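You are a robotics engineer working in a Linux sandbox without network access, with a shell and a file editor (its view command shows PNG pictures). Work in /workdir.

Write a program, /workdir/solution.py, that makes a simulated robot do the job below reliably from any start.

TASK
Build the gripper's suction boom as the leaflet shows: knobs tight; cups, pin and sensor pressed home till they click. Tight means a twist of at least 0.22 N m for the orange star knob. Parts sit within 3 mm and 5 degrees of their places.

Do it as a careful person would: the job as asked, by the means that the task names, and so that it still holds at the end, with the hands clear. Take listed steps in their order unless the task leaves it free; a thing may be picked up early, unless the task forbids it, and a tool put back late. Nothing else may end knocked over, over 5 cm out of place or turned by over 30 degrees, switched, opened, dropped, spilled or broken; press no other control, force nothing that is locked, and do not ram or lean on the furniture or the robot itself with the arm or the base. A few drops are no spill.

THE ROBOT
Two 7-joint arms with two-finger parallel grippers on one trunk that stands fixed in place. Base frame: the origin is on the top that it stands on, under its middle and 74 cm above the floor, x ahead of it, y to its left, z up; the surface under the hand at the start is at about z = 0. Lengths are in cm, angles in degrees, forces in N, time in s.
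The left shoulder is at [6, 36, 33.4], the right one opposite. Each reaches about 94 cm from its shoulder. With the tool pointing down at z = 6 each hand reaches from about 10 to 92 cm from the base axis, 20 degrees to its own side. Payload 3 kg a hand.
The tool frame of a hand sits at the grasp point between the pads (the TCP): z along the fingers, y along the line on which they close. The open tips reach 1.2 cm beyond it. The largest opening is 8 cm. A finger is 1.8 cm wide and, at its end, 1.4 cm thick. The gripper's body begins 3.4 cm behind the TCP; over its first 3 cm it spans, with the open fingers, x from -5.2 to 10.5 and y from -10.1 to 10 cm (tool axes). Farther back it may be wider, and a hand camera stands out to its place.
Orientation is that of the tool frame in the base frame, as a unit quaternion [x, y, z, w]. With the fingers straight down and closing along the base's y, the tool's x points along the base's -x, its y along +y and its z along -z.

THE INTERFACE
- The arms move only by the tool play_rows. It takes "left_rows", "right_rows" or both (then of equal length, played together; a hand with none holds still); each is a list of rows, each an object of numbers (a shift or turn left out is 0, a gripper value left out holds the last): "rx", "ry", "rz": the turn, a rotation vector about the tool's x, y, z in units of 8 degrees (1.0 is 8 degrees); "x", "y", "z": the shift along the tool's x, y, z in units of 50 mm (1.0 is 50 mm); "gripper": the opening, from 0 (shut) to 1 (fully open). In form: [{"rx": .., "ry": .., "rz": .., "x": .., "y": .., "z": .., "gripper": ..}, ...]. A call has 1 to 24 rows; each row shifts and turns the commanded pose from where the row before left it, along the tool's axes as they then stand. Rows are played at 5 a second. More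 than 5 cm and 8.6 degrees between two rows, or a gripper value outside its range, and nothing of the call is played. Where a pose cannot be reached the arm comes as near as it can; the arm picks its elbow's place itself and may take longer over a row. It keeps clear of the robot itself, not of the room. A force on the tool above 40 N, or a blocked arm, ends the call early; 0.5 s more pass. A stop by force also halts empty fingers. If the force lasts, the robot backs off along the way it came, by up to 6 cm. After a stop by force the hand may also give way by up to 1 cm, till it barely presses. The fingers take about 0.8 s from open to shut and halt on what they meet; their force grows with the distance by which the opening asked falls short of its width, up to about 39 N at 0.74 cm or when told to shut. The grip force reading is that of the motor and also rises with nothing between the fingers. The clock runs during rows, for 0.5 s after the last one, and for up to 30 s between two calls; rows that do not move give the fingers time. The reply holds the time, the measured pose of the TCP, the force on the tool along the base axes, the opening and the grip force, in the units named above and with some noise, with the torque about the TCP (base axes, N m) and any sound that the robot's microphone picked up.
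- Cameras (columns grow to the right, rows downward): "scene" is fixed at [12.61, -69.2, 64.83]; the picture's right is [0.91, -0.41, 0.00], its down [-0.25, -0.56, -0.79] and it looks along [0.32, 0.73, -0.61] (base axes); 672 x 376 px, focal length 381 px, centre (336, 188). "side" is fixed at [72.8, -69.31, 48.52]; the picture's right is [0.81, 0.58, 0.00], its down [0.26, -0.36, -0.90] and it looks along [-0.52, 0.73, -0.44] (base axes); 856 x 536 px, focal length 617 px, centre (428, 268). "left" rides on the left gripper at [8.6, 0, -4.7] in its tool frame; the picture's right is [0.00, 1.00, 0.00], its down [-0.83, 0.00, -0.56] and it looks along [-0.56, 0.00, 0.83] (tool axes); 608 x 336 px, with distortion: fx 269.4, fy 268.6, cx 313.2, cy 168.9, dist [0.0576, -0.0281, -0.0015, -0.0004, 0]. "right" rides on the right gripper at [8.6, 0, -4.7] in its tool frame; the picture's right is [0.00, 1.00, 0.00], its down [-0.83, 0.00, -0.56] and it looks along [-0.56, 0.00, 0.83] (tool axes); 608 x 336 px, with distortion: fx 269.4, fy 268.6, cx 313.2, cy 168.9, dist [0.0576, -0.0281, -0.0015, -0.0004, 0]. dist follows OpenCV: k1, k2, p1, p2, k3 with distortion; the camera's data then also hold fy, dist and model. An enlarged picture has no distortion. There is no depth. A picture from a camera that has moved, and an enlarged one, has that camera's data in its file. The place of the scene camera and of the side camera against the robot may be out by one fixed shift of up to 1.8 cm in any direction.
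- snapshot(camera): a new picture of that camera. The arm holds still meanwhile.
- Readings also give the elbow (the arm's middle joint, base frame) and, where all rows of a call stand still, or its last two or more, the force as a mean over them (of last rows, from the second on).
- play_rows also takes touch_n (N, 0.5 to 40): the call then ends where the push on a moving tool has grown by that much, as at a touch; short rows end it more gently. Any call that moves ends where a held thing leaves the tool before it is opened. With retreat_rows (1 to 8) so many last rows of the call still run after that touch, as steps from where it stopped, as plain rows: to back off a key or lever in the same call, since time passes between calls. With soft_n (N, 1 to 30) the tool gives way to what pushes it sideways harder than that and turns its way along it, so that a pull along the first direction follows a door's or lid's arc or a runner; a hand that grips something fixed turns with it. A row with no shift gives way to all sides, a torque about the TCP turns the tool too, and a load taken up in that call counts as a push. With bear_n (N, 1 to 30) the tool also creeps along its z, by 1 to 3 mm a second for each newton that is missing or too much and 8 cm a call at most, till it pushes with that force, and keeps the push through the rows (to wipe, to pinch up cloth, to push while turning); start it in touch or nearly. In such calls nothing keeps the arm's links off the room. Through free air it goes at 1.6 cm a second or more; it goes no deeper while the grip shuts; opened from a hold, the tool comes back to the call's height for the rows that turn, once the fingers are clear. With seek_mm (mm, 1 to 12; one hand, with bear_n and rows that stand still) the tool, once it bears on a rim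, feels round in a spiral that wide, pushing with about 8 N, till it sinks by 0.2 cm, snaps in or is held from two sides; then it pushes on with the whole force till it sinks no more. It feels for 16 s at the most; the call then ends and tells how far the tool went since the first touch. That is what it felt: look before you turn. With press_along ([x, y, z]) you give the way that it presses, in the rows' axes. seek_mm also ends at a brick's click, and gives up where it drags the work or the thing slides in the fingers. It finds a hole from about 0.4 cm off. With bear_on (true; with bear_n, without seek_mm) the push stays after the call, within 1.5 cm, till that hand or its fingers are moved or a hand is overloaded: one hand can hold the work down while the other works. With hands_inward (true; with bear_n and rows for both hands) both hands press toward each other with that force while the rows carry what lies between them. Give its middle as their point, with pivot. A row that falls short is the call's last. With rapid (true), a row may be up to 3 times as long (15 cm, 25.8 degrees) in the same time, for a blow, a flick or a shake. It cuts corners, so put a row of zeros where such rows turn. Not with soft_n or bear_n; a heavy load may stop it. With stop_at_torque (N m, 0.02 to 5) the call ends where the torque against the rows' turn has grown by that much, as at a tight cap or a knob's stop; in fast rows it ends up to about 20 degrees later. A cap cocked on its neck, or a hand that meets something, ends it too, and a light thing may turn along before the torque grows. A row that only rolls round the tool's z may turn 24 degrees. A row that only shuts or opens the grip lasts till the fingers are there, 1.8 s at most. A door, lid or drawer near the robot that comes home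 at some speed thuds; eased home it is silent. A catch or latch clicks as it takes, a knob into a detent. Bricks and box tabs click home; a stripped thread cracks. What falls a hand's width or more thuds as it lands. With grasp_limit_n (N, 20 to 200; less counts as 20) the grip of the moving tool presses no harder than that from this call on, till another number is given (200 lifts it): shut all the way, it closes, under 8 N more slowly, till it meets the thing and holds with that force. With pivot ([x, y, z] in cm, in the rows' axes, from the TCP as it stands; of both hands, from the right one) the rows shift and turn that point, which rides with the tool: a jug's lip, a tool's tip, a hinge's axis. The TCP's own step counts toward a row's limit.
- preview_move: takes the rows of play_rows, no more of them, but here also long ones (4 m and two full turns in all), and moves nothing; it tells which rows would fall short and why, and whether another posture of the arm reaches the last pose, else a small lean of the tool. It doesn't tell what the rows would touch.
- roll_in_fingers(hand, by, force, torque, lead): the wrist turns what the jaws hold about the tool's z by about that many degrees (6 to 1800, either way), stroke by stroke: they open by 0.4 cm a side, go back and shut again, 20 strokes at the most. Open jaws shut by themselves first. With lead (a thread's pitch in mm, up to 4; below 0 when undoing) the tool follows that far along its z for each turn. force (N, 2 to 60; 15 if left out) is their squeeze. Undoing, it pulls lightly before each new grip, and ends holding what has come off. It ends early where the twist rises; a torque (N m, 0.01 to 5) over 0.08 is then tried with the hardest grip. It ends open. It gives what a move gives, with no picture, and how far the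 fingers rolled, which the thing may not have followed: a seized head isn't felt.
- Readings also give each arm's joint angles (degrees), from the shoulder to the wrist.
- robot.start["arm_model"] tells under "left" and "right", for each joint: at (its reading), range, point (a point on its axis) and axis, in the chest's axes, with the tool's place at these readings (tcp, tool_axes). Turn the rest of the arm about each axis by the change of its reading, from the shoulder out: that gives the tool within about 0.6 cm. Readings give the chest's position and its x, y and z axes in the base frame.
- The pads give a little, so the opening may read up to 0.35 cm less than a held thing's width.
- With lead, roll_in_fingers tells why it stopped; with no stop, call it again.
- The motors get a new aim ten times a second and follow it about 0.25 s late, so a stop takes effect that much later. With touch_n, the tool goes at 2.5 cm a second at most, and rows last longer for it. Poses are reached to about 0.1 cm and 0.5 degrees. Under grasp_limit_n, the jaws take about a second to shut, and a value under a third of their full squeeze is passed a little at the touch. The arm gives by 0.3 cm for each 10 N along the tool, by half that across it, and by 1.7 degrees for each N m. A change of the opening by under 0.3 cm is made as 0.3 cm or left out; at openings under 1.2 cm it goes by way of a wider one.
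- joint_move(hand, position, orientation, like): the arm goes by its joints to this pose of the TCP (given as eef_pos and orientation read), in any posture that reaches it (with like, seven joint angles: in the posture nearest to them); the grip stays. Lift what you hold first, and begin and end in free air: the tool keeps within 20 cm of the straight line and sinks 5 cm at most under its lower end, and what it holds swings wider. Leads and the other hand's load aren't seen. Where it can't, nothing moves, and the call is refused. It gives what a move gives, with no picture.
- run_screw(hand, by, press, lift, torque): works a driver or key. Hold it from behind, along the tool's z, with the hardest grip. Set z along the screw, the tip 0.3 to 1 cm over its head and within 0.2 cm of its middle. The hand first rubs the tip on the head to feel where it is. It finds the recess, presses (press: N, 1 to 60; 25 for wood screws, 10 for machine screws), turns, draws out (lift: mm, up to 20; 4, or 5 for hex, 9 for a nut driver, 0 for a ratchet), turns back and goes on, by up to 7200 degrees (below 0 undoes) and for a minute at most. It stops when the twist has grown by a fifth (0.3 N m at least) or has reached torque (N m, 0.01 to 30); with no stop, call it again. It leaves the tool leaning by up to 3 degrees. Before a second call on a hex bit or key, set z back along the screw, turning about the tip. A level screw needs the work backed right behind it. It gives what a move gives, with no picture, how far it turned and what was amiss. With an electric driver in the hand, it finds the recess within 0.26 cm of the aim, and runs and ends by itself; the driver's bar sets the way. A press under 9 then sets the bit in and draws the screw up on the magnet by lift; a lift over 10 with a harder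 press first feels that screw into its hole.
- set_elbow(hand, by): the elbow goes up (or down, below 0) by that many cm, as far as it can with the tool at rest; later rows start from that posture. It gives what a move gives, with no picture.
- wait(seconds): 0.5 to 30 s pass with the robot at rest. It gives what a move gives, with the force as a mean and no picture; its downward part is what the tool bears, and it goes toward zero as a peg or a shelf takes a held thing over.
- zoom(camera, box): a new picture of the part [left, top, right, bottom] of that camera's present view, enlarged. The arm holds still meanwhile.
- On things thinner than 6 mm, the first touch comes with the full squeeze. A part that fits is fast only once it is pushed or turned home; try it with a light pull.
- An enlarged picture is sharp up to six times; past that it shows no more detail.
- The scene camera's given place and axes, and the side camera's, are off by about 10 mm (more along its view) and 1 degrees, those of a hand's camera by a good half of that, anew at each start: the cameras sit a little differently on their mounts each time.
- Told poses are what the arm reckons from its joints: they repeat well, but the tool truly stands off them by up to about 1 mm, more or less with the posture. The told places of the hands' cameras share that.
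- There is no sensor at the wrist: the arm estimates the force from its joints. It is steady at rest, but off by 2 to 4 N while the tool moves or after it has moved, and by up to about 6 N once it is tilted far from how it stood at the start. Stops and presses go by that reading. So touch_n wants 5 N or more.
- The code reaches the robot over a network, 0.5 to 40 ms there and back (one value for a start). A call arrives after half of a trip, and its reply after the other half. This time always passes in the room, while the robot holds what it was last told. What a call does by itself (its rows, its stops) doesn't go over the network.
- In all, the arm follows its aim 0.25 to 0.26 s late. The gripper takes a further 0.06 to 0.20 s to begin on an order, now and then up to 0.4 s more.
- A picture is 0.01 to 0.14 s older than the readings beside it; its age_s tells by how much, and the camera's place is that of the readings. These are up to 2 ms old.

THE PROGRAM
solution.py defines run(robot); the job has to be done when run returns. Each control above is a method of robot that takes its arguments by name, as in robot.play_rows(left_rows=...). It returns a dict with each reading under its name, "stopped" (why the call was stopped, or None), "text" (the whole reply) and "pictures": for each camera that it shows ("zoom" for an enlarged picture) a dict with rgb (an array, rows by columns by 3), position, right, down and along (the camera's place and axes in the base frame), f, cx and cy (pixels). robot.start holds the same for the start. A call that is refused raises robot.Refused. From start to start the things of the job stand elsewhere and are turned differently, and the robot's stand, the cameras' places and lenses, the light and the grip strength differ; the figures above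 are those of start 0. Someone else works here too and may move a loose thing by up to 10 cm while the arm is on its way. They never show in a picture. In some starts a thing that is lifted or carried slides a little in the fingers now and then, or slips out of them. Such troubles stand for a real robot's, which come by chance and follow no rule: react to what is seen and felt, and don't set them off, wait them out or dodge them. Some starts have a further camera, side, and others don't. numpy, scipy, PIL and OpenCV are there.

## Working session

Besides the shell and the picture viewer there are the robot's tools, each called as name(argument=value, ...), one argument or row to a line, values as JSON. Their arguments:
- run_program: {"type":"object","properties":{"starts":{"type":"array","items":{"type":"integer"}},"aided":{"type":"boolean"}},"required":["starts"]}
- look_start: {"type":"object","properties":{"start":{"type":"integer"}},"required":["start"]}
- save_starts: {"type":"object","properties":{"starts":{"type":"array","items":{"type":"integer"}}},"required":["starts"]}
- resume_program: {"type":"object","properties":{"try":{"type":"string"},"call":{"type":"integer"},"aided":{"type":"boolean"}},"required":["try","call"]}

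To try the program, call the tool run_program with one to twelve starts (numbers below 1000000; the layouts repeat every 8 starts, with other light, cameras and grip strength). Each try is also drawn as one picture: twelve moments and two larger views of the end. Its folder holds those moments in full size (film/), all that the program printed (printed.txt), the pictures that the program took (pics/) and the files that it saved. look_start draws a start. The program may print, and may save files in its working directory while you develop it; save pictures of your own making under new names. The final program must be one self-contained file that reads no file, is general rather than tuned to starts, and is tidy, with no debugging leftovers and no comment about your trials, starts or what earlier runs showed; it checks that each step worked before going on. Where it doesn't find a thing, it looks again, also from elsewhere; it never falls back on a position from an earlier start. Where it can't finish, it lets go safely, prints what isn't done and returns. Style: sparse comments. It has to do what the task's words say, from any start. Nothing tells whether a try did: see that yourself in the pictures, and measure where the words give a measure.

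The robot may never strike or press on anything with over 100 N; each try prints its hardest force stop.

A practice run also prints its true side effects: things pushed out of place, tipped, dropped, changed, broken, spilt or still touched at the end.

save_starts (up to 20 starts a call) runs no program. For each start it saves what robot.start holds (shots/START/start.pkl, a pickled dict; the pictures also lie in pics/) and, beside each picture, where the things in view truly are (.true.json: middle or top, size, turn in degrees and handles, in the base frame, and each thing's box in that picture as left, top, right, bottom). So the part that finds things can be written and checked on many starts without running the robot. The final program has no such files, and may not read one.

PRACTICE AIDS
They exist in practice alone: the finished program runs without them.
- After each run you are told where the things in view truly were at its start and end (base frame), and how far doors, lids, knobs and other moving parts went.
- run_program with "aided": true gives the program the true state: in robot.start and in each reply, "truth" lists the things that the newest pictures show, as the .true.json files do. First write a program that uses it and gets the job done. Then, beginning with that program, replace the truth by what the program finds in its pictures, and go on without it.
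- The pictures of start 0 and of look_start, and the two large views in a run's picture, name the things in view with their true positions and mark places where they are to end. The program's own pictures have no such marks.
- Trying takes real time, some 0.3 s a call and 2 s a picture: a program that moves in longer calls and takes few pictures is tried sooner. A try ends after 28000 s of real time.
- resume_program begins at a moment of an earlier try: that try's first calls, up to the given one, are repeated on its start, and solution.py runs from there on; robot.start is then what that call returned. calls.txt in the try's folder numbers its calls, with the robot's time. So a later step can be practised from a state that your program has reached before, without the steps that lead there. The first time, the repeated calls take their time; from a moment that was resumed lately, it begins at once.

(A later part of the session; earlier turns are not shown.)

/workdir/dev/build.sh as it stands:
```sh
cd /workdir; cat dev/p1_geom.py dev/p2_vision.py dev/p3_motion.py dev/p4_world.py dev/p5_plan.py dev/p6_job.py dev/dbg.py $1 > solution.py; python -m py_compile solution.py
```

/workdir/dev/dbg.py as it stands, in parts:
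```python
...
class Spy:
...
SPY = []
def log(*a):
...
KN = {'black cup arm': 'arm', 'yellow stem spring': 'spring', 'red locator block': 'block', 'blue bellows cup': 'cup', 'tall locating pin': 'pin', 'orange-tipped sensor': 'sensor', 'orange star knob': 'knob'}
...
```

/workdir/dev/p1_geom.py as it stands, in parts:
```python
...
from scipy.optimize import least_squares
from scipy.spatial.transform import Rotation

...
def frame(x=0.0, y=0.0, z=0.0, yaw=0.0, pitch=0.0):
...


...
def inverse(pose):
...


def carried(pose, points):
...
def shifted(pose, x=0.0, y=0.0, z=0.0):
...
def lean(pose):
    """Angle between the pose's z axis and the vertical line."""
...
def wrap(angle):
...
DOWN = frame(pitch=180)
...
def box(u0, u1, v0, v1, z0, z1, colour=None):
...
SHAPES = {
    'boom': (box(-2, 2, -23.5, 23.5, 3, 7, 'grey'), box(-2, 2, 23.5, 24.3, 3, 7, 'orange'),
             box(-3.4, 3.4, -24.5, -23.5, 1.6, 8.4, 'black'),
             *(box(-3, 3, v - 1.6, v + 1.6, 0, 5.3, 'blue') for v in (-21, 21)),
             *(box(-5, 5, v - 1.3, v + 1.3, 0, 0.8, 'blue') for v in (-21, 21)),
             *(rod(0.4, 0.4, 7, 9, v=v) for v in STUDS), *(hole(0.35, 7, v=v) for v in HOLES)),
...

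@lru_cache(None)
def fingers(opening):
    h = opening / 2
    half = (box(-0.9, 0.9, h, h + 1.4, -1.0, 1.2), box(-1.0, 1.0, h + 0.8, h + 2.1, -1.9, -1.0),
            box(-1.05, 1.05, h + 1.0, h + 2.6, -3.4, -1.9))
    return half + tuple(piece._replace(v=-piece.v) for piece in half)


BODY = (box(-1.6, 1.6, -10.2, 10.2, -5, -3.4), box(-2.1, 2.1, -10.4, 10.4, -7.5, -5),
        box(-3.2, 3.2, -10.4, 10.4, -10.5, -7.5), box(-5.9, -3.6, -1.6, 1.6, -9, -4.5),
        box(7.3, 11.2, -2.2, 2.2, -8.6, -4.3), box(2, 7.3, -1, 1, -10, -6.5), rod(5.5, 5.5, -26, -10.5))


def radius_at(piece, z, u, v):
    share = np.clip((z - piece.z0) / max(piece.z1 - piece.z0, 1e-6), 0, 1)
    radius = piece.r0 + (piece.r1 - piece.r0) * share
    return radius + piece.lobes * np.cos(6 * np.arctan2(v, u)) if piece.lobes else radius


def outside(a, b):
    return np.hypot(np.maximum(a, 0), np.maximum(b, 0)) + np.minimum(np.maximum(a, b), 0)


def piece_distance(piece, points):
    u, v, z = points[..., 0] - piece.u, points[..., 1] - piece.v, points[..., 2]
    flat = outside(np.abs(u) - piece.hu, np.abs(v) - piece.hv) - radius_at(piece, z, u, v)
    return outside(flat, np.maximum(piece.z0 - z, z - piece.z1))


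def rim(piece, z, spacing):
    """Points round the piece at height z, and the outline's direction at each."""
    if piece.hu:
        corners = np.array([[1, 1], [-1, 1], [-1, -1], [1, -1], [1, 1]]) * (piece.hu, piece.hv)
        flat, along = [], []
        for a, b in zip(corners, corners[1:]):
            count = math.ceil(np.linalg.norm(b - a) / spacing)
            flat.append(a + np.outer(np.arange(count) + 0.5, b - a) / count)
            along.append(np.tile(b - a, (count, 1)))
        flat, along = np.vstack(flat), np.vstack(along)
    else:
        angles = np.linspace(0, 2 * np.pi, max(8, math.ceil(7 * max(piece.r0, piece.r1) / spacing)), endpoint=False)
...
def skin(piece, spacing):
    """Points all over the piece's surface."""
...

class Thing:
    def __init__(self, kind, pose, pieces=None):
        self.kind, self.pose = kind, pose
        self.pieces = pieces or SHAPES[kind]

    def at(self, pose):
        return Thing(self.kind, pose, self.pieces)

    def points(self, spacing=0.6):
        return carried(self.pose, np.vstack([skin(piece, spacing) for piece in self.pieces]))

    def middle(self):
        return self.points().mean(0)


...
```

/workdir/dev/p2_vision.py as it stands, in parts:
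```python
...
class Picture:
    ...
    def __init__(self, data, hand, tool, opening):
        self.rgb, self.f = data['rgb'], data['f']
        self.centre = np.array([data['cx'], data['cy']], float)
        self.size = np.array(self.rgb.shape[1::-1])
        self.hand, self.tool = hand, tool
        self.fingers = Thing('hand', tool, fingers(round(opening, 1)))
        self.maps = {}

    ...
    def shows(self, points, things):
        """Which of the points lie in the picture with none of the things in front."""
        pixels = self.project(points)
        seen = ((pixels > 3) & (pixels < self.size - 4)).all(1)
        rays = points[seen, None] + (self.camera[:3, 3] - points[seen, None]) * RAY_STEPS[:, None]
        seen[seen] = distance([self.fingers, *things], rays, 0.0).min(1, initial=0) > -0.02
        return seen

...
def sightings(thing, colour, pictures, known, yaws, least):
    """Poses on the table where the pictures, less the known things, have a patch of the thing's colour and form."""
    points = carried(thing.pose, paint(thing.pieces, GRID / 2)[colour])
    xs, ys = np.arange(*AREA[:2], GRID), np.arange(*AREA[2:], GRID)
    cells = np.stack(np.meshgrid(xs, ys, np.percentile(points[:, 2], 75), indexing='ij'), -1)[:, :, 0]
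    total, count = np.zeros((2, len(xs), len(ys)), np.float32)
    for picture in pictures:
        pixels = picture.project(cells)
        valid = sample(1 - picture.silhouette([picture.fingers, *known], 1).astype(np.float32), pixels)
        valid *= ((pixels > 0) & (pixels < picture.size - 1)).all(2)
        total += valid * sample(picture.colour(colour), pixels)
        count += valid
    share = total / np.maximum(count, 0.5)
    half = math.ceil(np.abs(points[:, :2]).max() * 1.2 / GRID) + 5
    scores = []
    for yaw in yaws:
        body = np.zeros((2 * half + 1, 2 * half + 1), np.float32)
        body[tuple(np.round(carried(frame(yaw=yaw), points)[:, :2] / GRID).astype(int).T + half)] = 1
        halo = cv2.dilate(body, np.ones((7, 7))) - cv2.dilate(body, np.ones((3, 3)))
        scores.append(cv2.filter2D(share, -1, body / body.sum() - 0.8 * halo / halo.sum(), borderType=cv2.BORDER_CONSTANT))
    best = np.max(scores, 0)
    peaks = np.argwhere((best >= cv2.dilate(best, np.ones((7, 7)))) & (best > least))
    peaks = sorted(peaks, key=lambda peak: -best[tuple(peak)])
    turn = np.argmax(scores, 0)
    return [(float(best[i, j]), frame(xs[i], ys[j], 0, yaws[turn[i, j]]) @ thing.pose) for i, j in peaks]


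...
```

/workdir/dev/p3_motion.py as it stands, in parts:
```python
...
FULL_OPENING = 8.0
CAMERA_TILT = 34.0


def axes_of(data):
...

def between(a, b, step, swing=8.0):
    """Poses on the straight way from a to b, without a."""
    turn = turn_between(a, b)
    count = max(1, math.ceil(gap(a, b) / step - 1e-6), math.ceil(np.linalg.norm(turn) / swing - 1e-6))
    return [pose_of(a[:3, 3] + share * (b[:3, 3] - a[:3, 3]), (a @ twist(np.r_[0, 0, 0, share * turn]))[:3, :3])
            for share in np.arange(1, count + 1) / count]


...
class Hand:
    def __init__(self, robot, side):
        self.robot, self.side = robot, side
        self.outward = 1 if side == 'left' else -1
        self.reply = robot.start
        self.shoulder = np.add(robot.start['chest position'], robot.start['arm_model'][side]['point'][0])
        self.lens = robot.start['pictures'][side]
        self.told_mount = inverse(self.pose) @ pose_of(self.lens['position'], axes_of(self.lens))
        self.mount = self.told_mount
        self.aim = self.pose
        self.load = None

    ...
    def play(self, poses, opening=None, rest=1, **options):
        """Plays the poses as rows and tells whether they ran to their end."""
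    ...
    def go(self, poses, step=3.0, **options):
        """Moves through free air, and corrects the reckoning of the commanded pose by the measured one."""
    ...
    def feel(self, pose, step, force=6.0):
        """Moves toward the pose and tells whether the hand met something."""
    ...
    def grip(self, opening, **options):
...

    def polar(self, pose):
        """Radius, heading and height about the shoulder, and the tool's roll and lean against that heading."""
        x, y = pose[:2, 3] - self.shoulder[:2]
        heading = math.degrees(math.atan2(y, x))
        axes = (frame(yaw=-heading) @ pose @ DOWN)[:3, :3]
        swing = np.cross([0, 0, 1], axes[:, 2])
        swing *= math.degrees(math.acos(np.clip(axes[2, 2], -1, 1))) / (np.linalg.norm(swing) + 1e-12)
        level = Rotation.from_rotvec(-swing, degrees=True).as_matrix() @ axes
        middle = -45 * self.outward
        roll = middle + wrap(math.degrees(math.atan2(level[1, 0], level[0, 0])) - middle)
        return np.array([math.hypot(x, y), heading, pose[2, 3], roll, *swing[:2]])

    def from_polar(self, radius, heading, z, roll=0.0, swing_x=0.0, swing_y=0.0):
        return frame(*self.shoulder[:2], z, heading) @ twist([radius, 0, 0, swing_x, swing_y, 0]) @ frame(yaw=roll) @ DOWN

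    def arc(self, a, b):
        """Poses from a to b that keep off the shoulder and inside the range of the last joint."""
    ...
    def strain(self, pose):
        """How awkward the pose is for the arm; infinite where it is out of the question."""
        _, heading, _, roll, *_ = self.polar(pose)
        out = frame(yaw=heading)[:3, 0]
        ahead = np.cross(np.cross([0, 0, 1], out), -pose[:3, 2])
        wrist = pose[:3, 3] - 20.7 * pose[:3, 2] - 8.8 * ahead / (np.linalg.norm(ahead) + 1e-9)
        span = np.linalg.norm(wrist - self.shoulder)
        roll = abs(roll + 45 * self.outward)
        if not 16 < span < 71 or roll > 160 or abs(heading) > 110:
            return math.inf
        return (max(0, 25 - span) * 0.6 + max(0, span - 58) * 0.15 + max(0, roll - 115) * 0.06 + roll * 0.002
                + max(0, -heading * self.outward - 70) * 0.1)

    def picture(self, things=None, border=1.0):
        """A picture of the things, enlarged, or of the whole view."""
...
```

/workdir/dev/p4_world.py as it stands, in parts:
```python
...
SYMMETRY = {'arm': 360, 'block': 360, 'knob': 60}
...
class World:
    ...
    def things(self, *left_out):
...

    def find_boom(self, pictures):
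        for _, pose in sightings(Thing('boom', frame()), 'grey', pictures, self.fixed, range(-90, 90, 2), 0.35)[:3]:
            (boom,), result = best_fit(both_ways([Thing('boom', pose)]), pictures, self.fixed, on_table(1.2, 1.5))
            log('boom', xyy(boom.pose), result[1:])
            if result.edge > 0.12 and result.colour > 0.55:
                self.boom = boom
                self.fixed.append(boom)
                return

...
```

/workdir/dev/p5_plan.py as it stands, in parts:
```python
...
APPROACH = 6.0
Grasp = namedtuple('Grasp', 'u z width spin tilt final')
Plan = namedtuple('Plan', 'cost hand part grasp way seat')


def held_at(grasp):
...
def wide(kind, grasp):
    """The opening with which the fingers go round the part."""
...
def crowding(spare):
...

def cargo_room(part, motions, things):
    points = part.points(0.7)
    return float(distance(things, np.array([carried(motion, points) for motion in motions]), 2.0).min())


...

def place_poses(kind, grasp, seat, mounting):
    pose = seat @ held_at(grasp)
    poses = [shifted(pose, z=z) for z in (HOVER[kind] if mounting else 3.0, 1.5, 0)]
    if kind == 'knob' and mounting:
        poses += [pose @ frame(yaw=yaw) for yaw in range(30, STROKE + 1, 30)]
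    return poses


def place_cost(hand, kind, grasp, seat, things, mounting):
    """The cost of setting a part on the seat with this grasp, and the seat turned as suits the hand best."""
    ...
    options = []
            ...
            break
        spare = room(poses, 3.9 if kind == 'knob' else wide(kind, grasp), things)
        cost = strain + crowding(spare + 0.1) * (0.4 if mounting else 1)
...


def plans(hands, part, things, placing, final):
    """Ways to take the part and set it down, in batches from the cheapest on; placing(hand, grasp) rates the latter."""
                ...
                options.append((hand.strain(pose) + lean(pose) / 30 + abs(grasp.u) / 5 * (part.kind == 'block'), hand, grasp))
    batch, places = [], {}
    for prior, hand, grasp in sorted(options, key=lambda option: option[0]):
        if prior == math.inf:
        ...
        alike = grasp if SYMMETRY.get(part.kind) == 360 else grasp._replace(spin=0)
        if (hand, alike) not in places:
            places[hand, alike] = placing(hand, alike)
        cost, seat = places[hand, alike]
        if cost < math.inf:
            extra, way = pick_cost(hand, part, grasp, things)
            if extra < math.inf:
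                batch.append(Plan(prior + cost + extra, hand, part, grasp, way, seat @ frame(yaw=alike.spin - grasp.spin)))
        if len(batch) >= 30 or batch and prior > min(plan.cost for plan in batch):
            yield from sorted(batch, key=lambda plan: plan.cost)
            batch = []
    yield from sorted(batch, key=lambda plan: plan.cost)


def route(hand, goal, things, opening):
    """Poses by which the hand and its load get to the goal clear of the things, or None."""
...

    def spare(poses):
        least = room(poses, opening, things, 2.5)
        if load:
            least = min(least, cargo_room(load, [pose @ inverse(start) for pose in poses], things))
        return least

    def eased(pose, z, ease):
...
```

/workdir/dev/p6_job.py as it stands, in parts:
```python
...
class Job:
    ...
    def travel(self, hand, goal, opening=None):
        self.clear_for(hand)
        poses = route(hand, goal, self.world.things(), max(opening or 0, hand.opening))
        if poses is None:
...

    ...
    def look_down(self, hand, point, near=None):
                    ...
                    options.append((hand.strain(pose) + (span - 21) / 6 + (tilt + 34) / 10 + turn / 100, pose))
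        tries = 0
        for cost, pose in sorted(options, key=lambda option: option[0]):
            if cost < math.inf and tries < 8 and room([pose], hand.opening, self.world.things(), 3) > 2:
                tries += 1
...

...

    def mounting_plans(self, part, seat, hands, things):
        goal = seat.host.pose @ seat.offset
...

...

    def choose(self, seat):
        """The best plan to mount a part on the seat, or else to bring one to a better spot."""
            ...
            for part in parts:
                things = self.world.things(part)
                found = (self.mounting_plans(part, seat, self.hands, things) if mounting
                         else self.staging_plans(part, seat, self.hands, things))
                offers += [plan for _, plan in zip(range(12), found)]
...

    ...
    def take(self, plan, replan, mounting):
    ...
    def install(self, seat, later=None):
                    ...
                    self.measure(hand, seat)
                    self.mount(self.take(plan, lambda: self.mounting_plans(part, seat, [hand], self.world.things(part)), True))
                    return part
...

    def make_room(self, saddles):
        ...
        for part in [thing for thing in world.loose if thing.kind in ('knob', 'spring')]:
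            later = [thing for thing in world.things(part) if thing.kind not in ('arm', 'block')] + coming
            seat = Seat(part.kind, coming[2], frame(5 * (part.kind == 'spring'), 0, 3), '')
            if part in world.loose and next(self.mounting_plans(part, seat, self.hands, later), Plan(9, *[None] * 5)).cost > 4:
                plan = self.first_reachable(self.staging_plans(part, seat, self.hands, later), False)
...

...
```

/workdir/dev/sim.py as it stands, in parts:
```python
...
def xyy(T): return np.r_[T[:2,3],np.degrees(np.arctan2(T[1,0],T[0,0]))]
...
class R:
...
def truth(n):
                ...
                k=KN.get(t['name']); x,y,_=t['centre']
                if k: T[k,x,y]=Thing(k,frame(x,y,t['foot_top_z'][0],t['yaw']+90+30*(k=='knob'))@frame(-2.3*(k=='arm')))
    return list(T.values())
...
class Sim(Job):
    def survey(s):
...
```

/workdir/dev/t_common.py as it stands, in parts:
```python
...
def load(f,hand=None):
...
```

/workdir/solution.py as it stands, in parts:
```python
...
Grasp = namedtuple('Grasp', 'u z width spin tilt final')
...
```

```bash
cd /workdir; pkill -f sim.py; python - <<'E'
s=open('dev/p1_geom.py').read()
a=s.index("@lru_cache(None)\ndef fingers"); b=s.index("BODY = ")
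s=s[:a]+'''FINGER = (box(-0.9, 0.9, 0, 1.4, -1.0, 1.2), box(-1.0, 1.0, 0.8, 2.1, -1.9, -1.0), box(-1.05, 1.05, 1.0, 2.6, -3.4, -1.9))
'''+s[b:]
a=s.index("class Thing:")
s=s[:a]+'''@lru_cache(None)
def surface(pieces, spacing):
    return np.vstack([skin(piece, spacing) for piece in pieces])


@lru_cache(None)
def bounds(pieces):
    points = surface(pieces, 1.0)
    return points.min(0) - 0.1, points.max(0) + 0.1


def solid_distance(pieces, points):
    return np.min([piece_distance(piece, points) for piece in pieces if piece.z1 > piece.z0], 0)


class Thing:
    def __init__(self, kind, pose, pieces=None):
        self.kind, self.pose = kind, pose
        self.pieces = pieces or SHAPES[kind]

    def at(self, pose):
        return Thing(self.kind, pose, self.pieces)

    def points(self, spacing=0.6):
        return carried(self.pose, surface(self.pieces, spacing))

    def middle(self):
        return carried(self.pose, surface(self.pieces, 0.6).mean(0))


def fingers(tool, opening):
    return [Thing('finger', tool @ frame(yaw=yaw) @ frame(0, opening / 2), FINGER) for yaw in (0, 180)]


def distance(things, points, cap=3.0):
    """Signed distance from each point to the nearest of the things, up to cap."""
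    flat = points.reshape(-1, 3)
    result = np.full(len(flat), cap)
    for thing in things:
        low, high = bounds(thing.pieces)
        local = carried(inverse(thing.pose), flat)
        near = np.flatnonzero(((local > low - cap) & (local < high + cap)).all(1))
        if len(near):
            result[near] = np.minimum(result[near], solid_distance(thing.pieces, local[near]))
    return result.reshape(points.shape[:-1])


def extent(things):
    return max(np.ptp(bounds(thing.pieces), axis=0).max() for thing in things)


FAR = 2.5


@lru_cache(None)
def field(pieces):
    """A grid of distances round the pieces: its corner, step and values, and the corners of the pieces' hull."""
    low, high = bounds(pieces)
    step = float(np.prod(high - low + 2 * FAR) / 1.5e6) ** (1 / 3)
    axes = [np.arange(a - FAR, b + FAR + step, step, dtype=np.float32) for a, b in zip(low, high)]
    values = np.minimum(solid_distance(pieces, np.stack(np.meshgrid(*axes, indexing='ij'), -1)), FAR)
    points = surface(pieces, 1.5)
    return low - FAR, step, values, points[ConvexHull(points).vertices]


class Obstacles:
    """Points on the things that a hand and its load have to keep clear of."""

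    def __init__(self, things):
        self.things = things
        cloud = np.vstack([thing.points(1.2 if thing.kind in ('base', 'pole', 'leaflet') else 0.5) for thing in things])
        self.cloud = np.ascontiguousarray(cloud[np.argsort(cloud[:, 1])].T, np.float32)

    def spare(self, pieces, poses, table=True):
        """The least distance between the pieces at any of the poses and the things or the table."""
        corner, step, values, hull = field(pieces)
        poses = np.asarray(poses, np.float32)
        hull = (hull @ poses[:, :3, :3].transpose(0, 2, 1) + poses[:, None, :3, 3]).reshape(-1, 3)
        low, high = hull.min(0) - FAR, hull.max(0) + FAR
        near = self.cloud[:, slice(*np.searchsorted(self.cloud[1], (low[1], high[1])))]
        near = near[:, (near[0] > low[0]) & (near[0] < high[0]) & (near[2] > low[2]) & (near[2] < high[2])]
        local = poses[:, :3, :3].transpose(0, 2, 1) @ (near - poses[:, :3, 3:])
        cells = ((local - np.float32(corner[:, None])) / np.float32(step) + 0.5).astype(np.int32)
        cells = np.ravel_multi_index(cells.transpose(1, 0, 2), values.shape, mode='clip')
        return float(values.take(cells).min(initial=min(FAR, low[2] + FAR) if table else FAR))

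    def room(self, poses, opening):
        """The least distance that the hand has to spare at these poses, less a margin."""
        poses = np.asarray(poses)
        tips = np.vstack([poses @ finger.pose for finger in fingers(np.eye(4), opening)])
        least = self.spare(FINGER, tips) - 0.15
        return least if least < 0 else min(least, self.spare(BODY, poses) - 0.45)
'''
s=s.replace("from scipy.spatial.transform import Rotation","from scipy.spatial import ConvexHull\nfrom scipy.spatial.transform import Rotation")
open('dev/p1_geom.py','w').write(s)

s=open('dev/p2_vision.py').read()
s=s.replace("self.fingers = Thing('hand', tool, fingers(round(opening, 1)))","self.fingers = fingers(tool, opening)")
s=s.replace("[self.fingers, *things]","[*self.fingers, *things]").replace("[picture.fingers, *known]","[*picture.fingers, *known]")
open('dev/p2_vision.py','w').write(s)

s=open('dev/p3_motion.py').read()
a=s.index("@lru_cache(None)\ndef hand_points"); b=s.index("def between")
s=s[:a]+s[b:]
a=s.index("    def polar"); b=s.index("    def from_polar")
s=s[:a]+'''    def bearing(self, pose):
        """The pose's heading from the shoulder, and the tool's roll against that heading."""
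        (xx, yx, _, x), (xy, yy, _, y) = pose[:2].tolist()
        heading = math.degrees(math.atan2(y - self.shoulder[1], x - self.shoulder[0]))
        middle = -45 * self.outward
        return heading, middle + wrap(math.degrees(math.atan2(-xy - yx, yy - xx)) - heading - middle)

    def polar(self, pose):
        """Radius, heading and height about the shoulder, and the tool's roll and lean against that heading."""
        heading, roll = self.bearing(pose)
        up = frame(yaw=-heading)[:3, :3] @ -pose[:3, 2]
        swing = np.array([-up[1], up[0]]) * math.degrees(math.acos(np.clip(up[2], -1, 1))) / (math.hypot(*up[:2]) + 1e-12)
        return np.array([math.dist(pose[:2, 3], self.shoulder[:2]), heading, pose[2, 3], roll, *swing])

'''+s[b:]
a=s.index("        _, heading, _, roll, *_ = self.polar(pose)"); b=s.index("        roll = abs(roll + 45")
s=s[:a]+'''        heading, roll = self.bearing(pose)
        cos, sin = math.cos(math.radians(heading)), math.sin(math.radians(heading))
        (dx, x), (dy, y), (dz, z) = pose[:3, 2:].tolist()
        outward = dx * cos + dy * sin
        offset = WRIST_OFFSET / (math.hypot(dz, outward) + 1e-9)
        wrist = (x - WRIST * dx + offset * dz * cos, y - WRIST * dy + offset * dz * sin, z - WRIST * dz - offset * outward)
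        span = math.dist(wrist, self.shoulder)
'''+s[b:]
s=s.replace("CAMERA_TILT = 34.0\n","CAMERA_TILT = 34.0\nWRIST, WRIST_OFFSET = 20.7, 8.8\n")
s=s.replace("self.shoulder = np.add(robot.start['chest position'], robot.start['arm_model'][side]['point'][0])","self.shoulder = np.add(robot.start['chest position'], robot.start['arm_model'][side]['point'][0]).tolist()")
open('dev/p3_motion.py','w').write(s)

s=open('dev/p5_plan.py').read()
a=s.index("def cargo_room"); b=s.index("def place_poses")
s=s[:a]+'''@lru_cache(None)
def slips_on(kind, grasp, way):
    """Whether the open hand gets to the grasp from that direction in the part's frame without touching the part."""
    poses = [shifted(held_at(grasp), *np.multiply(way, d), ) for d in (0, 1, 2, 4, 6)]
    return Obstacles([Thing(kind, frame(z=50))]).room(frame(z=50) @ poses, wide(kind, grasp)) > -0.15


def pick_cost(hand, part, grasp, around):
    """The cost of taking the part with this grasp, and the direction in which the hand comes and goes."""
    pose, opening = part.pose @ held_at(grasp), wide(part.kind, grasp)
    cost = crowding(around.room([pose], opening))
    if cost == math.inf:
        return cost, None
    seated = part.points()[:, 2].min() > 0.3
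    ways = [np.array([0, 0, 1.0])] + [-pose[:3, 2]] * (lean(pose) > 5 and not seated)
    start = min(0.2, around.spare(part.pieces, [part.pose], False)) - 0.1
    for extra, way in enumerate(ways):
        motions = [frame(*way * d) for d in (0.7, 1.5, 2.5, 4, APPROACH)]
        motions = np.array(motions + [shifted(motions[-1], z=z) for z in (3, 6)])
        total = max(cost, crowding(around.room(motions @ pose, opening)))
        if total < math.inf and (seated or around.spare(part.pieces, motions @ part.pose, False) >= start):
            if slips_on(part.kind, grasp, tuple(np.round(way @ part.pose[:3, :3], 1))):
                return total + 0.3 * extra + hand.strain(motions[4] @ pose) / 2, way
    return math.inf, None


'''+s[b:]
s=s.replace("def place_cost(hand, kind, grasp, seat, things, mounting)","def place_cost(hand, kind, grasp, seat, around, mounting)")
s=s.replace("spare = room(poses, 3.9 if kind == 'knob' else wide(kind, grasp), things)","spare = around.room(poses, 3.9 if kind == 'knob' else wide(kind, grasp))")
s=s.replace("def plans(hands, part, things, placing, final)","def plans(hands, part, around, placing, final)")
s=s.replace('''        if (hand, alike) not in places:
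            places[hand, alike] = placing(hand, alike)
        cost, seat = places[hand, alike]
        if cost < math.inf:
            extra, way = pick_cost(hand, part, grasp, things)
            if extra < math.inf:
                batch.append(''','''        extra, way = pick_cost(hand, part, grasp, around)
        if extra < math.inf:
            cost, seat = placing(hand, alike)
            if cost < math.inf:
                batch.append(''')
s=s.replace("    batch, places = [], {}\n","    batch = []\n")
s=s.replace("def route(hand, goal, things, opening)","def route(hand, goal, around, opening)")
s=s.replace('''        least = room(poses, opening, things, 2.5)
        if load:
            least = min(least, cargo_room(load, [pose @ inverse(start) for pose in poses], things))
        return least
''','''        least = math.inf
        for first in range(0, len(poses), 4):
            some = np.array(poses[first:first + 4])
            least = min(least, around.room(some, opening))
            if load:
                least = min(least, around.spare(load.pieces, some @ inverse(start) @ load.pose))
        return least
''')
open('dev/p5_plan.py','w').write(s)

s=open('dev/p6_job.py').read()
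s=s.replace("route(hand, goal, self.world.things(), ","route(hand, goal, self.world.around(), ")
s=s.replace("room([pose], hand.opening, self.world.things(), 3) > 2","around.room([pose], hand.opening) > 1.9").replace("        tries = 0\n","        tries, around = 0, self.world.around()\n")
a=s.index("    def mounting_plans"); b=s.index("    def choose")
s=s[:a]+'''    def mounting(self, seat, around):
        """Rates the grasps for setting a part on the seat."""
        goal = seat.host.pose @ seat.offset
        return lru_cache(None)(lambda hand, grasp: place_cost(hand, seat.kind, grasp, goal, around, True))

    def mounting_plans(self, part, seat, hands, around):
        return plans(hands, part, around, self.mounting(seat, around), True)

    def staging_plans(self, part, seat, hands, later):
        """Ways to move the part to a free spot from which it can be mounted."""
        around, mounting = self.world.around(part), self.mounting(seat, later)
        grid = carried(self.world.boom.pose, np.mgrid[-18:21:2, -34:41:2, 0:1].reshape(3, -1).T)
        free = distance(list({*around.things, *later.things}), grid[:, None] + np.outer((1, 4, 7, 10), (0, 0, 1)), 14.0).min(1)
        free -= 1 + np.abs(part.at(frame()).points()[:, :2]).max()
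        away = np.linalg.norm(grid - part.pose[:3, 3], axis=1)
        costs = np.where((free > 1.5) & (away > 2), away / 15 + 0.5 * np.maximum(0, 5 - free), math.inf)
        spots, targets = [], []
        for k in np.argsort(costs):
            if costs[k] < math.inf and len(spots) < 8 and all(math.dist(grid[k], spot) > 6 for spot in spots):
                spots.append(grid[k])
                for turn in range(0, 360, 30):
                    moved = part.at(frame(*grid[k], turn))
                    if turn == 0 or SYMMETRY.get(part.kind) == 360:
                        onward = next(plans(self.hands, moved, later, mounting, True), NO_PLAN).cost
                    targets.append((costs[k] + onward, moved.pose))

        @lru_cache(None)
        def placing(hand, grasp):
            best = (math.inf, None)
            for cost, pose in sorted(targets, key=lambda target: target[0]):
                if cost >= best[0]:
                    break
                poses = place_poses(part.kind, grasp, pose, False)
                cost += max(map(hand.strain, poses))
                if cost < best[0]:
                    cost += crowding(around.room(poses, wide(part.kind, grasp)))
                if cost < best[0]:
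                    best = (cost, pose)
            return best

        return plans(hands, part, around, placing, False)

'''+s[b:]
s=s.replace("                things = self.world.things(part)\n                found = (self.mounting_plans(part, seat, self.hands, things) if mounting\n                         else self.staging_plans(part, seat, self.hands, things))",
"                found = (self.mounting_plans if mounting else self.staging_plans)(part, seat, self.hands, self.world.around(part))")
s=s.replace("seat, [hand], self.world.things(part))","seat, [hand], self.world.around(part))")
s=s.replace("later = [thing for thing in world.things(part) if thing.kind not in ('arm', 'block')] + coming","later = Obstacles([thing for thing in world.things(part) if thing.kind not in ('arm', 'block')] + coming)")
s=s.replace("Plan(9, *[None] * 5)","NO_PLAN")
open('dev/p6_job.py','w').write(s)
s=open('dev/p5_plan.py').read()
s=s.replace("'cost hand part grasp way seat')\n","'cost hand part grasp way seat')\nNO_PLAN = Plan(math.inf, *[None] * 5)\n").replace("np.multiply(way, d), )","np.multiply(way, d))")
open('dev/p5_plan.py','w').write(s)
s=open('dev/p4_world.py').read()
s=s.replace("    def find_boom","    def around(self, *left_out):\n        return Obstacles(self.things(*left_out))\n\n    def find_boom")
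open('dev/p4_world.py','w').write(s)
E
export OMP_NUM_THREADS=1 OPENBLAS_NUM_THREADS=1; timeout 200 python -u -m cProfile -o tmp/prof dev/sim.py 1 0; python -c "
import pstats; pstats.Stats('tmp/prof').sort_stats('cumtime').print_stats(22)" | tail -28 | cut -c1-150
```

```text
L 0 18
  knob r STAGE c2.3 u0 sp120 ti12 [38.1 -1.1 50. ] [42. -1. 30.] 1s
  knob l STAGE c3.6 u0 sp300 ti-24 [38.9 16.4 30. ] [50. 29. -0.] 0s
  arm l M c0.5 u5 sp0 ti0 [38.3 49.2 30. ]  1s
  arm l M c1.1 u5 sp0 ti-24 [27.6 38.2  3. ]  0s
  FAILED the arm on stud 4 could not be mounted
  total 12s
   Ordered by: cumulative time
   List reduced from 2585 to 22 due to restriction <22>

   ncalls  tottime  percall  cumtime  percall filename:lineno(function)
    515/1    0.023    0.000   12.525   12.525 {built-in method builtins.exec}
        1    0.000    0.000   12.525   12.525 dev/sim.py:1(<module>)
        1    0.000    0.000   11.998   11.998 <string>:414(build)
     2029    0.558    0.000   11.636    0.006 <string>:98(plans)
        3    0.000    0.000   10.031    3.344 <string>:382(install)
       10    0.003    0.000   10.030    1.003 <string>:223(choose)
    14284    0.218    0.000    8.617    0.001 <string>:52(pick_cost)
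    53717    4.740    0.000    7.297    0.000 <string>:247(spare)
1079/1078    0.001    0.000    7.136    0.007 {built-in method builtins.next}
    21898    0.140    0.000    6.528    0.000 <string>:260(room)
       20    0.019    0.001    6.388    0.319 <string>:189(staging_plans)
        1    0.001    0.001    1.967    1.967 <string>:399(make_room)
   410053    0.536    0.000    1.772    0.000 <string>:26(held_at)
   558806    0.692    0.000    1.706    0.000 <string>:22(frame)
   582707    0.704    0.000    0.704    0.000 {built-in method numpy.array}
      541    0.003    0.000    0.702    0.001 <string>:185(solid_distance)
        5    0.009    0.002    0.680    0.136 <string>:228(field)
    53717    0.677    0.000    0.677    0.000 {method 'take' of 'numpy.ndarray' objects}
     1785    0.164    0.000    0.632    0.000 <string>:138(piece_distance)
   167905    0.616    0.000    0.616    0.000 {method 'reduce' of 'numpy.ufunc' objects}
    627/5    0.003    0.000    0.499    0.100 <frozen importlib._bootstrap>:1349(_find_and_load)
    625/5    0.002    0.000    0.499    0.100 <frozen importlib._bootstrap>:1304(_find_and_load_unlocked)
```

```bash
cd /workdir; python - <<'E'
s=open('dev/sim.py').read()
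s=s.replace("if k: T[k,x,y]=","if k and all(q!=k or abs(a-x)+abs(b-y)>1 for q,a,b in T): T[k,x,y]=")
open('dev/sim.py','w').write(s)
E
export OMP_NUM_THREADS=1 OPENBLAS_NUM_THREADS=1; (timeout 500 python -u dev/sim.py 0 0 1 2 3 > tmp/s0.txt 2>&1 & timeout 500 python -u dev/sim.py 0 4 5 6 7 > tmp/s1.txt 2>&1; wait); cat tmp/s0.txt tmp/s1.txt
```

```text
L 0 16
  knob r STAGE c2.3 u0 sp120 ti12 [38.1 -1.1 50. ] [42. -1. 30.] 1s
  knob l STAGE c3.6 u0 sp300 ti-24 [38.9 16.4 30. ] [50. 29. -0.] 0s
  arm l STAGE c3.5 u5 sp45 ti-35 [27.2 30.4  2. ] [ 28.  43. -30.] 0s
  block l STAGE c7.8 u-5 sp180 ti0 [ 26.  -28.3  -1. ] [ 12. -15. 150.] 1s
  total 4s
L 1 16
  knob l STAGE c5.0 u0 sp0 ti-12 [39.1 33.3 20. ] [ 43.  50. -30.] 0s
  knob l STAGE c4.6 u0 sp0 ti-24 [29.1 15.1 -7. ] [ 37.  16. -30.] 0s
  knob l STAGE c7.2 u0 sp300 ti-24 [32.4 31.9 50. ] [45. 58. 30.] 0s
  knob l STAGE c5.5 u0 sp0 ti-12 [32.4  5.8 -1. ] [  39.    8. -120.] 0s
  arm l M c5.3 u5 sp0 ti-45 [24.5 48.1 11. ]  0s
  arm l M c4.6 u5 sp0 ti-45 [ 9.7 51.7 -8. ]  0s
  FAILED the block on stud 2 could not be mounted
  total 18s
L 2 16
  knob l STAGE c4.5 u0 sp180 ti12 [36.7  9.4 -3. ] [42. 27. 30.] 0s
  knob l STAGE c4.7 u0 sp180 ti-24 [44.  12.4 14. ] [ 40.  37. 150.] 0s
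  knob r STAGE c3.7 u0 sp180 ti12 [38.8  0.6 10. ] [  44.   -5. -120.] 0s
  knob r STAGE c5.7 u0 sp0 ti-24 [36.6 -7.3 -6. ] [ 18. -11. 120.] 0s
  FAILED the block on stud 2 could not be mounted
  total 8s
L 3 16
  knob l STAGE c3.0 u0 sp300 ti0 [45.8 20.2 51. ] [46. 47. 30.] 0s
  arm l STAGE c3.5 u5 sp45 ti-24 [28.  40.6 -3. ] [22. 53.  0.] 0s
  block l M c3.2 u0 sp180 ti12 [ 15.3 -15.1 -15. ]  0s
  FAILED the knob on stud 4 could not be mounted
  total 1s
L 4 16
  knob r STAGE c3.4 u0 sp180 ti12 [38.1 16.6 10. ] [  46.    0. -150.] 1s
  knob l STAGE c3.2 u0 sp180 ti-12 [41.2 22.8  2. ] [ 50.  42. 150.] 0s
  knob r STAGE c5.3 u0 sp0 ti-12 [33.9 -1.9  3. ] [ 18.  -6. 150.] 0s
  arm r M c4.2 u5 sp0 ti0 [23.6 38.4 -6. ]  0s
  block r M c5.6 u-5 sp180 ti-45 [ 26.1 -22.2 -21. ]  0s
  total 2s
L 5 16
  knob r STAGE c2.1 u0 sp180 ti0 [41.5 12.4  7. ] [ 44.  11. -60.] 0s
  knob r STAGE c7.1 u0 sp0 ti-24 [37.1 -4.5 27. ] [ 42. -17.  60.] 0s
  FAILED the block on stud 2 could not be mounted
  total 15s
L 6 16
  knob l STAGE c3.0 u0 sp180 ti0 [42.3  6.7 33. ] [ 42. -15.  30.] 0s
  knob l STAGE c4.0 u0 sp180 ti12 [39.9 -6.1 28. ] [ 44.  11. 120.] 0s
  arm l M c3.4 u5 sp0 ti-24 [ 15.5  20.6 -33. ]  0s
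  FAILED the block on stud 2 could not be mounted
  total 16s
L 7 16
  knob l STAGE c6.0 u0 sp300 ti-45 [33.6 14.2 49. ] [ 44.  13. -30.] 0s
  knob r STAGE c2.9 u0 sp0 ti-12 [36.8 -7.4  4. ] [42. -5. 30.] 0s
  arm l M c3.0 u5 sp0 ti-24 [22.8 39.2 -3. ]  0s
  arm r M c4.1 u5 sp0 ti-12 [19.4 30.  -1. ]  0s
  FAILED the block on stud 2 could not be mounted
  total 12s
```

```bash
cd /workdir; cat > dev/t6.py <<'E'
__name__='x'
exec(open('dev/sim.py').read())
ims=[]
for n in range(8):
    j=Sim(R(n)); j.parts=truth(n); j.leaf=json.load(open('tmp/leaf.json'))[n]; j.survey()
    b=[t for t in j.parts if t.kind=='block'][0]; A=j.world.around(b)
    out=[]
    for u in (-5.9,-5,-3.5,0,3.5,5,5.9):
        for sp in (0,180):
            for ti in range(-60,50,5):
                for z in (2.6,3.2):
                    g=Grasp(u,z,3.6,sp,ti,True); P=b.pose@held_at(g); r=A.room([P],5.0)
                    for h in j.hands:
                        st=h.strain(P)
                        if r>-0.3 and st<9: out.append((r,h.side[0],u,z,sp,ti,st))
    out.sort(reverse=True)
    print(n,xyy(b.pose))
    for s in 'lr': print('   ',' | '.join('%.2f %s u%g z%g s%d t%d st%.1f'%o for o in [o for o in out if o[1]==s][:4]))
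    im=np.full((440,440,3),255,np.uint8); by=j.world.boom.pose[1,3]
    for t in j.world.things():
        P=t.points(0.3); P=P[np.argsort(P[:,2])]
        for x,y,z in P[P[:,2]<12]:
            c=int(230-z*19); cv2.circle(im,(int((by-8-y)*10),int(440-(x-5)*10)),1,(c,c,255) if t is b else (c,c,c),-1)
    ims.append(im)
cv2.imwrite('tmp/a.png',cv2.resize(np.vstack([np.hstack(ims[:4]),np.hstack(ims[4:])]),None,fx=.8,fy=.8,interpolation=cv2.INTER_AREA))
E
python dev/t6.py
```

```text
0 [ 26.  -28.3  -1. ]
    1.64 l u-5.9 z3.2 s180 t0 st0.9 | 1.57 l u-5 z3.2 s180 t-5 st0.8 | 1.31 l u-5.9 z3.2 s180 t5 st0.9 | 1.18 l u-5 z3.2 s180 t0 st0.8
    
1 [ 24.  -10.5 -24. ]
    -0.00 l u-5.9 z2.6 s180 t5 st0.6 | -0.00 l u-5.9 z2.6 s0 t-5 st0.6 | -0.07 l u-5.9 z3.2 s180 t10 st0.6 | -0.07 l u-5.9 z3.2 s0 t-10 st0.6
    -0.00 r u-5.9 z2.6 s180 t5 st0.6 | -0.00 r u-5.9 z2.6 s0 t-5 st2.0 | -0.07 r u-5.9 z3.2 s180 t10 st0.6 | -0.07 r u-5.9 z3.2 s0 t-10 st1.9
2 [ 28.7 -28.5   5. ]
    0.12 l u-5.9 z3.2 s180 t-10 st0.8 | -0.08 l u-5.9 z2.6 s180 t-10 st0.8 | -0.18 l u5.9 z3.2 s0 t-20 st1.3 | -0.24 l u-5.9 z3.2 s180 t-5 st0.8
    -0.18 r u5.9 z3.2 s0 t-20 st0.1
3 [ 15.3 -15.1 -15. ]
    1.85 l u5 z3.2 s180 t0 st0.6 | 1.85 l u5 z3.2 s0 t0 st0.7 | 1.85 l u3.5 z3.2 s180 t0 st0.8 | 1.85 l u3.5 z3.2 s0 t0 st0.8
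    1.85 r u5 z3.2 s180 t0 st4.3 | 1.85 r u5 z3.2 s0 t0 st4.4 | 1.85 r u3.5 z3.2 s180 t0 st4.5 | 1.85 r u3.5 z3.2 s0 t0 st4.8
4 [ 26.1 -22.2 -21. ]
    1.71 l u-5.9 z3.2 s180 t-10 st0.7 | 1.71 l u-5.9 z3.2 s0 t10 st0.7 | 1.66 l u-5 z3.2 s180 t-15 st0.6 | 1.66 l u-5 z3.2 s0 t15 st0.7
    1.66 r u-5 z3.2 s180 t-15 st5.3 | 1.66 r u-5 z3.2 s0 t15 st5.4 | 1.66 r u-5.9 z3.2 s180 t-15 st5.4 | 1.66 r u-5.9 z3.2 s0 t15 st5.5
5 [ 28.1 -38.5  -6. ]
    0.78 l u-5.9 z3.2 s180 t-5 st2.2 | 0.68 l u-5.9 z2.6 s180 t-5 st2.3 | 0.65 l u-5.9 z3.2 s180 t0 st2.3 | 0.54 l u-5 z3.2 s180 t-5 st2.2
    
6 [ 32.3 -33.4   2. ]
    0.41 l u5.9 z3.2 s0 t-15 st2.1 | 0.41 l u5 z3.2 s0 t-15 st2.0 | 0.41 l u3.5 z3.2 s0 t-15 st1.9 | 0.27 l u5.9 z3.2 s180 t15 st2.0
    0.41 r u5.9 z3.2 s0 t-15 st0.1 | 0.41 r u5 z3.2 s0 t-15 st0.1 | 0.41 r u3.5 z3.2 s0 t-15 st0.1 | 0.34 r u5 z3.2 s180 t25 st1.3
7 [ 28.5 -27.2  22. ]
    -0.05 l u3.5 z2.6 s180 t-60 st1.0 | -0.05 l u0 z2.6 s180 t25 st0.4 | -0.05 l u0 z2.6 s0 t-25 st1.9 | -0.06 l u3.5 z3.2 s180 t-60 st1.0
    -0.05 r u3.5 z2.6 s180 t-60 st1.5 | -0.05 r u0 z2.6 s180 t25 st1.5 | -0.05 r u0 z2.6 s0 t-25 st0.1 | -0.06 r u3.5 z3.2 s180 t-60 st1.5
```

View /workdir/tmp/a.png

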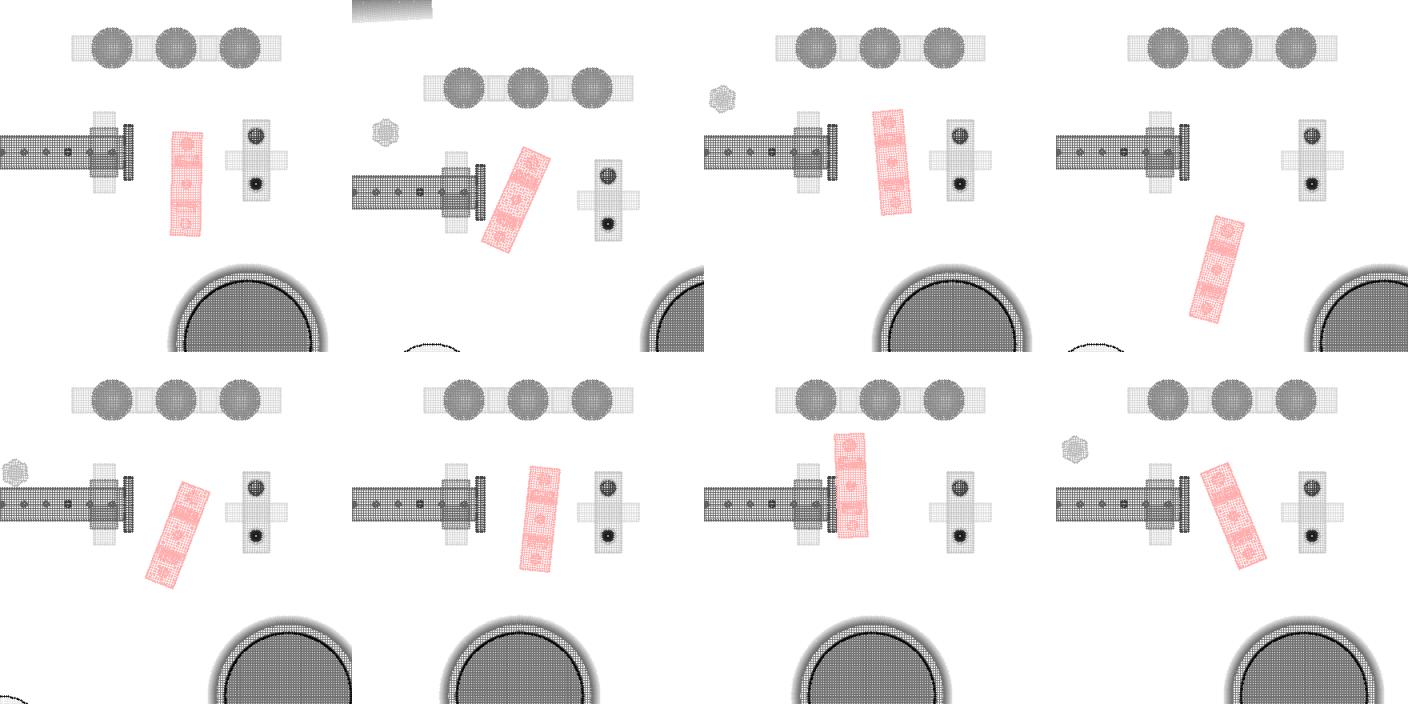

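```bash
cd /workdir; cat > dev/x2.py <<'E'


def run(robot):
    robot = Spy(robot); SPY.append(robot)
    job = Job(robot); L, R = job.hands
    def tr(hand=L):
        p = hand.picture()
        t = [t for t in p.truth if KN.get(t['name']) == 'block']
        if t: log('TRUTH', t[0]['centre'], t[0]['yaw'] + 90, t[0]['tilt']); return frame(*t[0]['centre'][:2], 0, t[0]['yaw'] + 90)
    def to(h, P, **k): h.go(h.arc(h.aim, P), **k)
    to(R, R.from_polar(38, -40, 36))
    B = frame(15.3, -15.1, 0, -15)
    to(L, shifted(B @ frame(0, 0, 2.6, 180) @ DOWN, z=20)); B = tr()
    # carry it to free ground, held at its very end
    G = frame(5.7, 0, 2.6, 180) @ DOWN
    to(L, shifted(B @ G, z=6), opening=5.0); L.go([B @ G], step=0.6); L.grip(0); L.go([shifted(B @ G, z=10)], step=1.5); tr()
    B = frame(16, 2, 0, -45); to(L, shifted(B @ G, z=10)); tr(); L.feel(shifted(B @ G, z=-0.3), 0.4); L.grip(5); L.go([shifted(B @ G, z=12)]); B = tr()
    for th, z, lim in ((40, 2.6, 200), (-30, 2.6, 200), (20, 2.6, 200), (-40, 2.6, 20)):
        G = frame(0, 0, z, 180 + th) @ DOWN
        log('SKEW', th, 3.6 / math.cos(math.radians(th)) + 1.8 * abs(math.tan(math.radians(th))))
        to(L, shifted(B @ G, z=6), opening=8.0); L.feel(B @ G, 0.5); L.grip(0, grasp_limit_n=lim); L.play([L.aim], rest=5); tr()
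        L.go([shifted(B @ G, z=3)], step=1); tr(); L.feel(shifted(B @ G, z=-0.3), 0.4); L.grip(8); L.go([shifted(B @ G, z=12)]); B = tr()
    for force in (5, 12):
        G = frame(0, 0, 4.2, 90) @ DOWN
        log('DRAG', force)
        to(L, shifted(B @ G, z=3), opening=2.0); L.feel(shifted(B @ G, z=-1), 0.1, force)
        L.play(between(L.aim, shifted(L.aim, y=2) @ frame(yaw=15), 0.3)); L.go([shifted(L.aim, z=12)]); B = tr()
E
sh dev/build.sh dev/x2.py
```

```text
(no output)
```

run_program(
  starts=[3],
  aided=true,
)

```text
start 3: the program crashed; ended at 15 s after 4 calls; force stops 0; side effects: none; picture: runs/016_start3/film.png
truly, at the start (base frame, cm): black cup arm middle [30.3, 40.5, 3.7], turned -93.0 degrees; yellow stem spring middle [46.1, 37.7, 1.7], turned -50.0 degrees; black cup arm middle [25.5, 50.2, 3.7], turned -94.0 degrees; yellow stem spring middle [34.1, 46.9, 1.7], turned -63.0 degrees; black cup arm middle [31.4, 58.1, 3.7], turned -64.0 degrees; yellow stem spring middle [40.6, 54.6, 1.7], turned -107.0 degrees; red locator block middle [15.3, -15.1, 1.5], turned -105.0 degrees; blue bellows cup middle [43.0, -9.0, 2.9], turned -90.0 degrees; blue bellows cup middle [43.0, -17.0, 2.9], turned -90.0 degrees; blue bellows cup middle [43.0, -25.0, 2.9], turned -90.0 degrees; tall locating pin middle [26.0, -27.0, 5.6], turned -90.0 degrees; orange-tipped sensor middle [32.0, -27.0, 4.6], turned -90.0 degrees; orange star knob middle [35.3, 24.3, 1.2], turned -90.0 degrees; orange star knob middle [42.4, 26.4, 1.2], turned -52.0 degrees; orange star knob middle [45.8, 20.2, 1.2], turned -69.0 degrees; orange star knob middle [46.4, 10.3, 1.2], turned -108.0 degrees
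truly, at the end (base frame, cm): black cup arm middle [30.3, 40.5, 3.7], turned -93.0 degrees; yellow stem spring middle [46.1, 37.7, 1.7], turned -50.0 degrees; black cup arm middle [25.5, 50.2, 3.7], turned -94.0 degrees; yellow stem spring middle [34.1, 46.9, 1.7], turned -63.0 degrees; black cup arm middle [31.4, 58.1, 3.7], turned -64.0 degrees; yellow stem spring middle [40.6, 54.6, 1.7], turned -107.0 degrees; red locator block middle [15.3, -15.1, 1.5], turned -105.0 degrees; blue bellows cup middle [43.0, -9.0, 2.9], turned -90.0 degrees; blue bellows cup middle [43.0, -17.0, 2.9], turned -90.0 degrees; blue bellows cup middle [43.0, -25.0, 2.9], turned -90.0 degrees; tall locating pin middle [26.0, -27.0, 5.6], turned -90.0 degrees; orange-tipped sensor middle [32.0, -27.0, 4.6], turned -90.0 degrees; orange star knob middle [35.3, 24.3, 1.2], turned -90.0 degrees; orange star knob middle [42.4, 26.4, 1.2], turned -52.0 degrees; orange star knob middle [45.8, 20.2, 1.2], turned -69.0 degrees; orange star knob middle [46.4, 10.3, 1.2], turned -108.0 degrees
Traceback (most recent call last):
  File "solution.py", line 1513, in run
    to(L, shifted(B @ frame(0, 0, 2.6, 180) @ DOWN, z=20)); B = tr()
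    ~~^^^^^^^^^^^^^^^^^^^^^^^^^^^^^^^^^^^^^^^^^^^^^^^^^^^^
  File "solution.py", line 1510, in to
    def to(h, P, **k): h.go(h.arc(h.aim, P), **k)
                       ~~~~^^^^^^^^^^^^^^^^^^^^^^
  File "solution.py", line 609, in go
    raise Trouble(f"the {self.side} hand was stopped: {self.reply['stopped'] or 'out of reach'}")
<run_path>.Trouble: the left hand was stopped: out of reach
```

```bash
cd /workdir; cat runs/016_start3/log.txt; tail -5 runs/016_start3/calls.txt | cut -c1-900
```

```text
1 5    r 24  [47.79, -52.1, 34.54] yaw -30 lean 0 F [1.4, 2.9, 1.0] Tz -0.27 op 7.99 0.0  
2 8    r 8  [34.98, -60.42, 35.98] yaw -40 lean 0 F [0.4, 2.0, 0.8] Tz 0.06 op 7.99 0.0  
3 13    l 24  [30.92, -7.21, 25.16] yaw -156 lean 0 F [0.7, -0.6, -0.7] Tz 0.05 op 7.99 0.0  
4 15    l 8  [16.15, -14.77, 22.81] yaw 167 lean 0 F [2.5, -2.5, -1.4] Tz -0.06 op 7.99 0.0  {'left hand out of reach, approached as far as the arm can': 'row 7 (row 7: the arm would meet the other arm; short by 1.0 cm and 2.0 degrees)'}
1 5.4 s play_rows
2 7.5 s play_rows
3 13.1 s play_rows
4 15.0 s play_rows
```

```bash
cd /workdir; sed -i 's/to(L, shifted(B @ frame(0, 0, 2.6, 180) @ DOWN, z=20)); B = tr()/to(L, shifted(B @ frame(5.7, 0, 2.6, 180) @ DOWN, z=12)); B = tr()/' dev/x2.py; sh dev/build.sh dev/x2.py
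```

```text
(no output)
```

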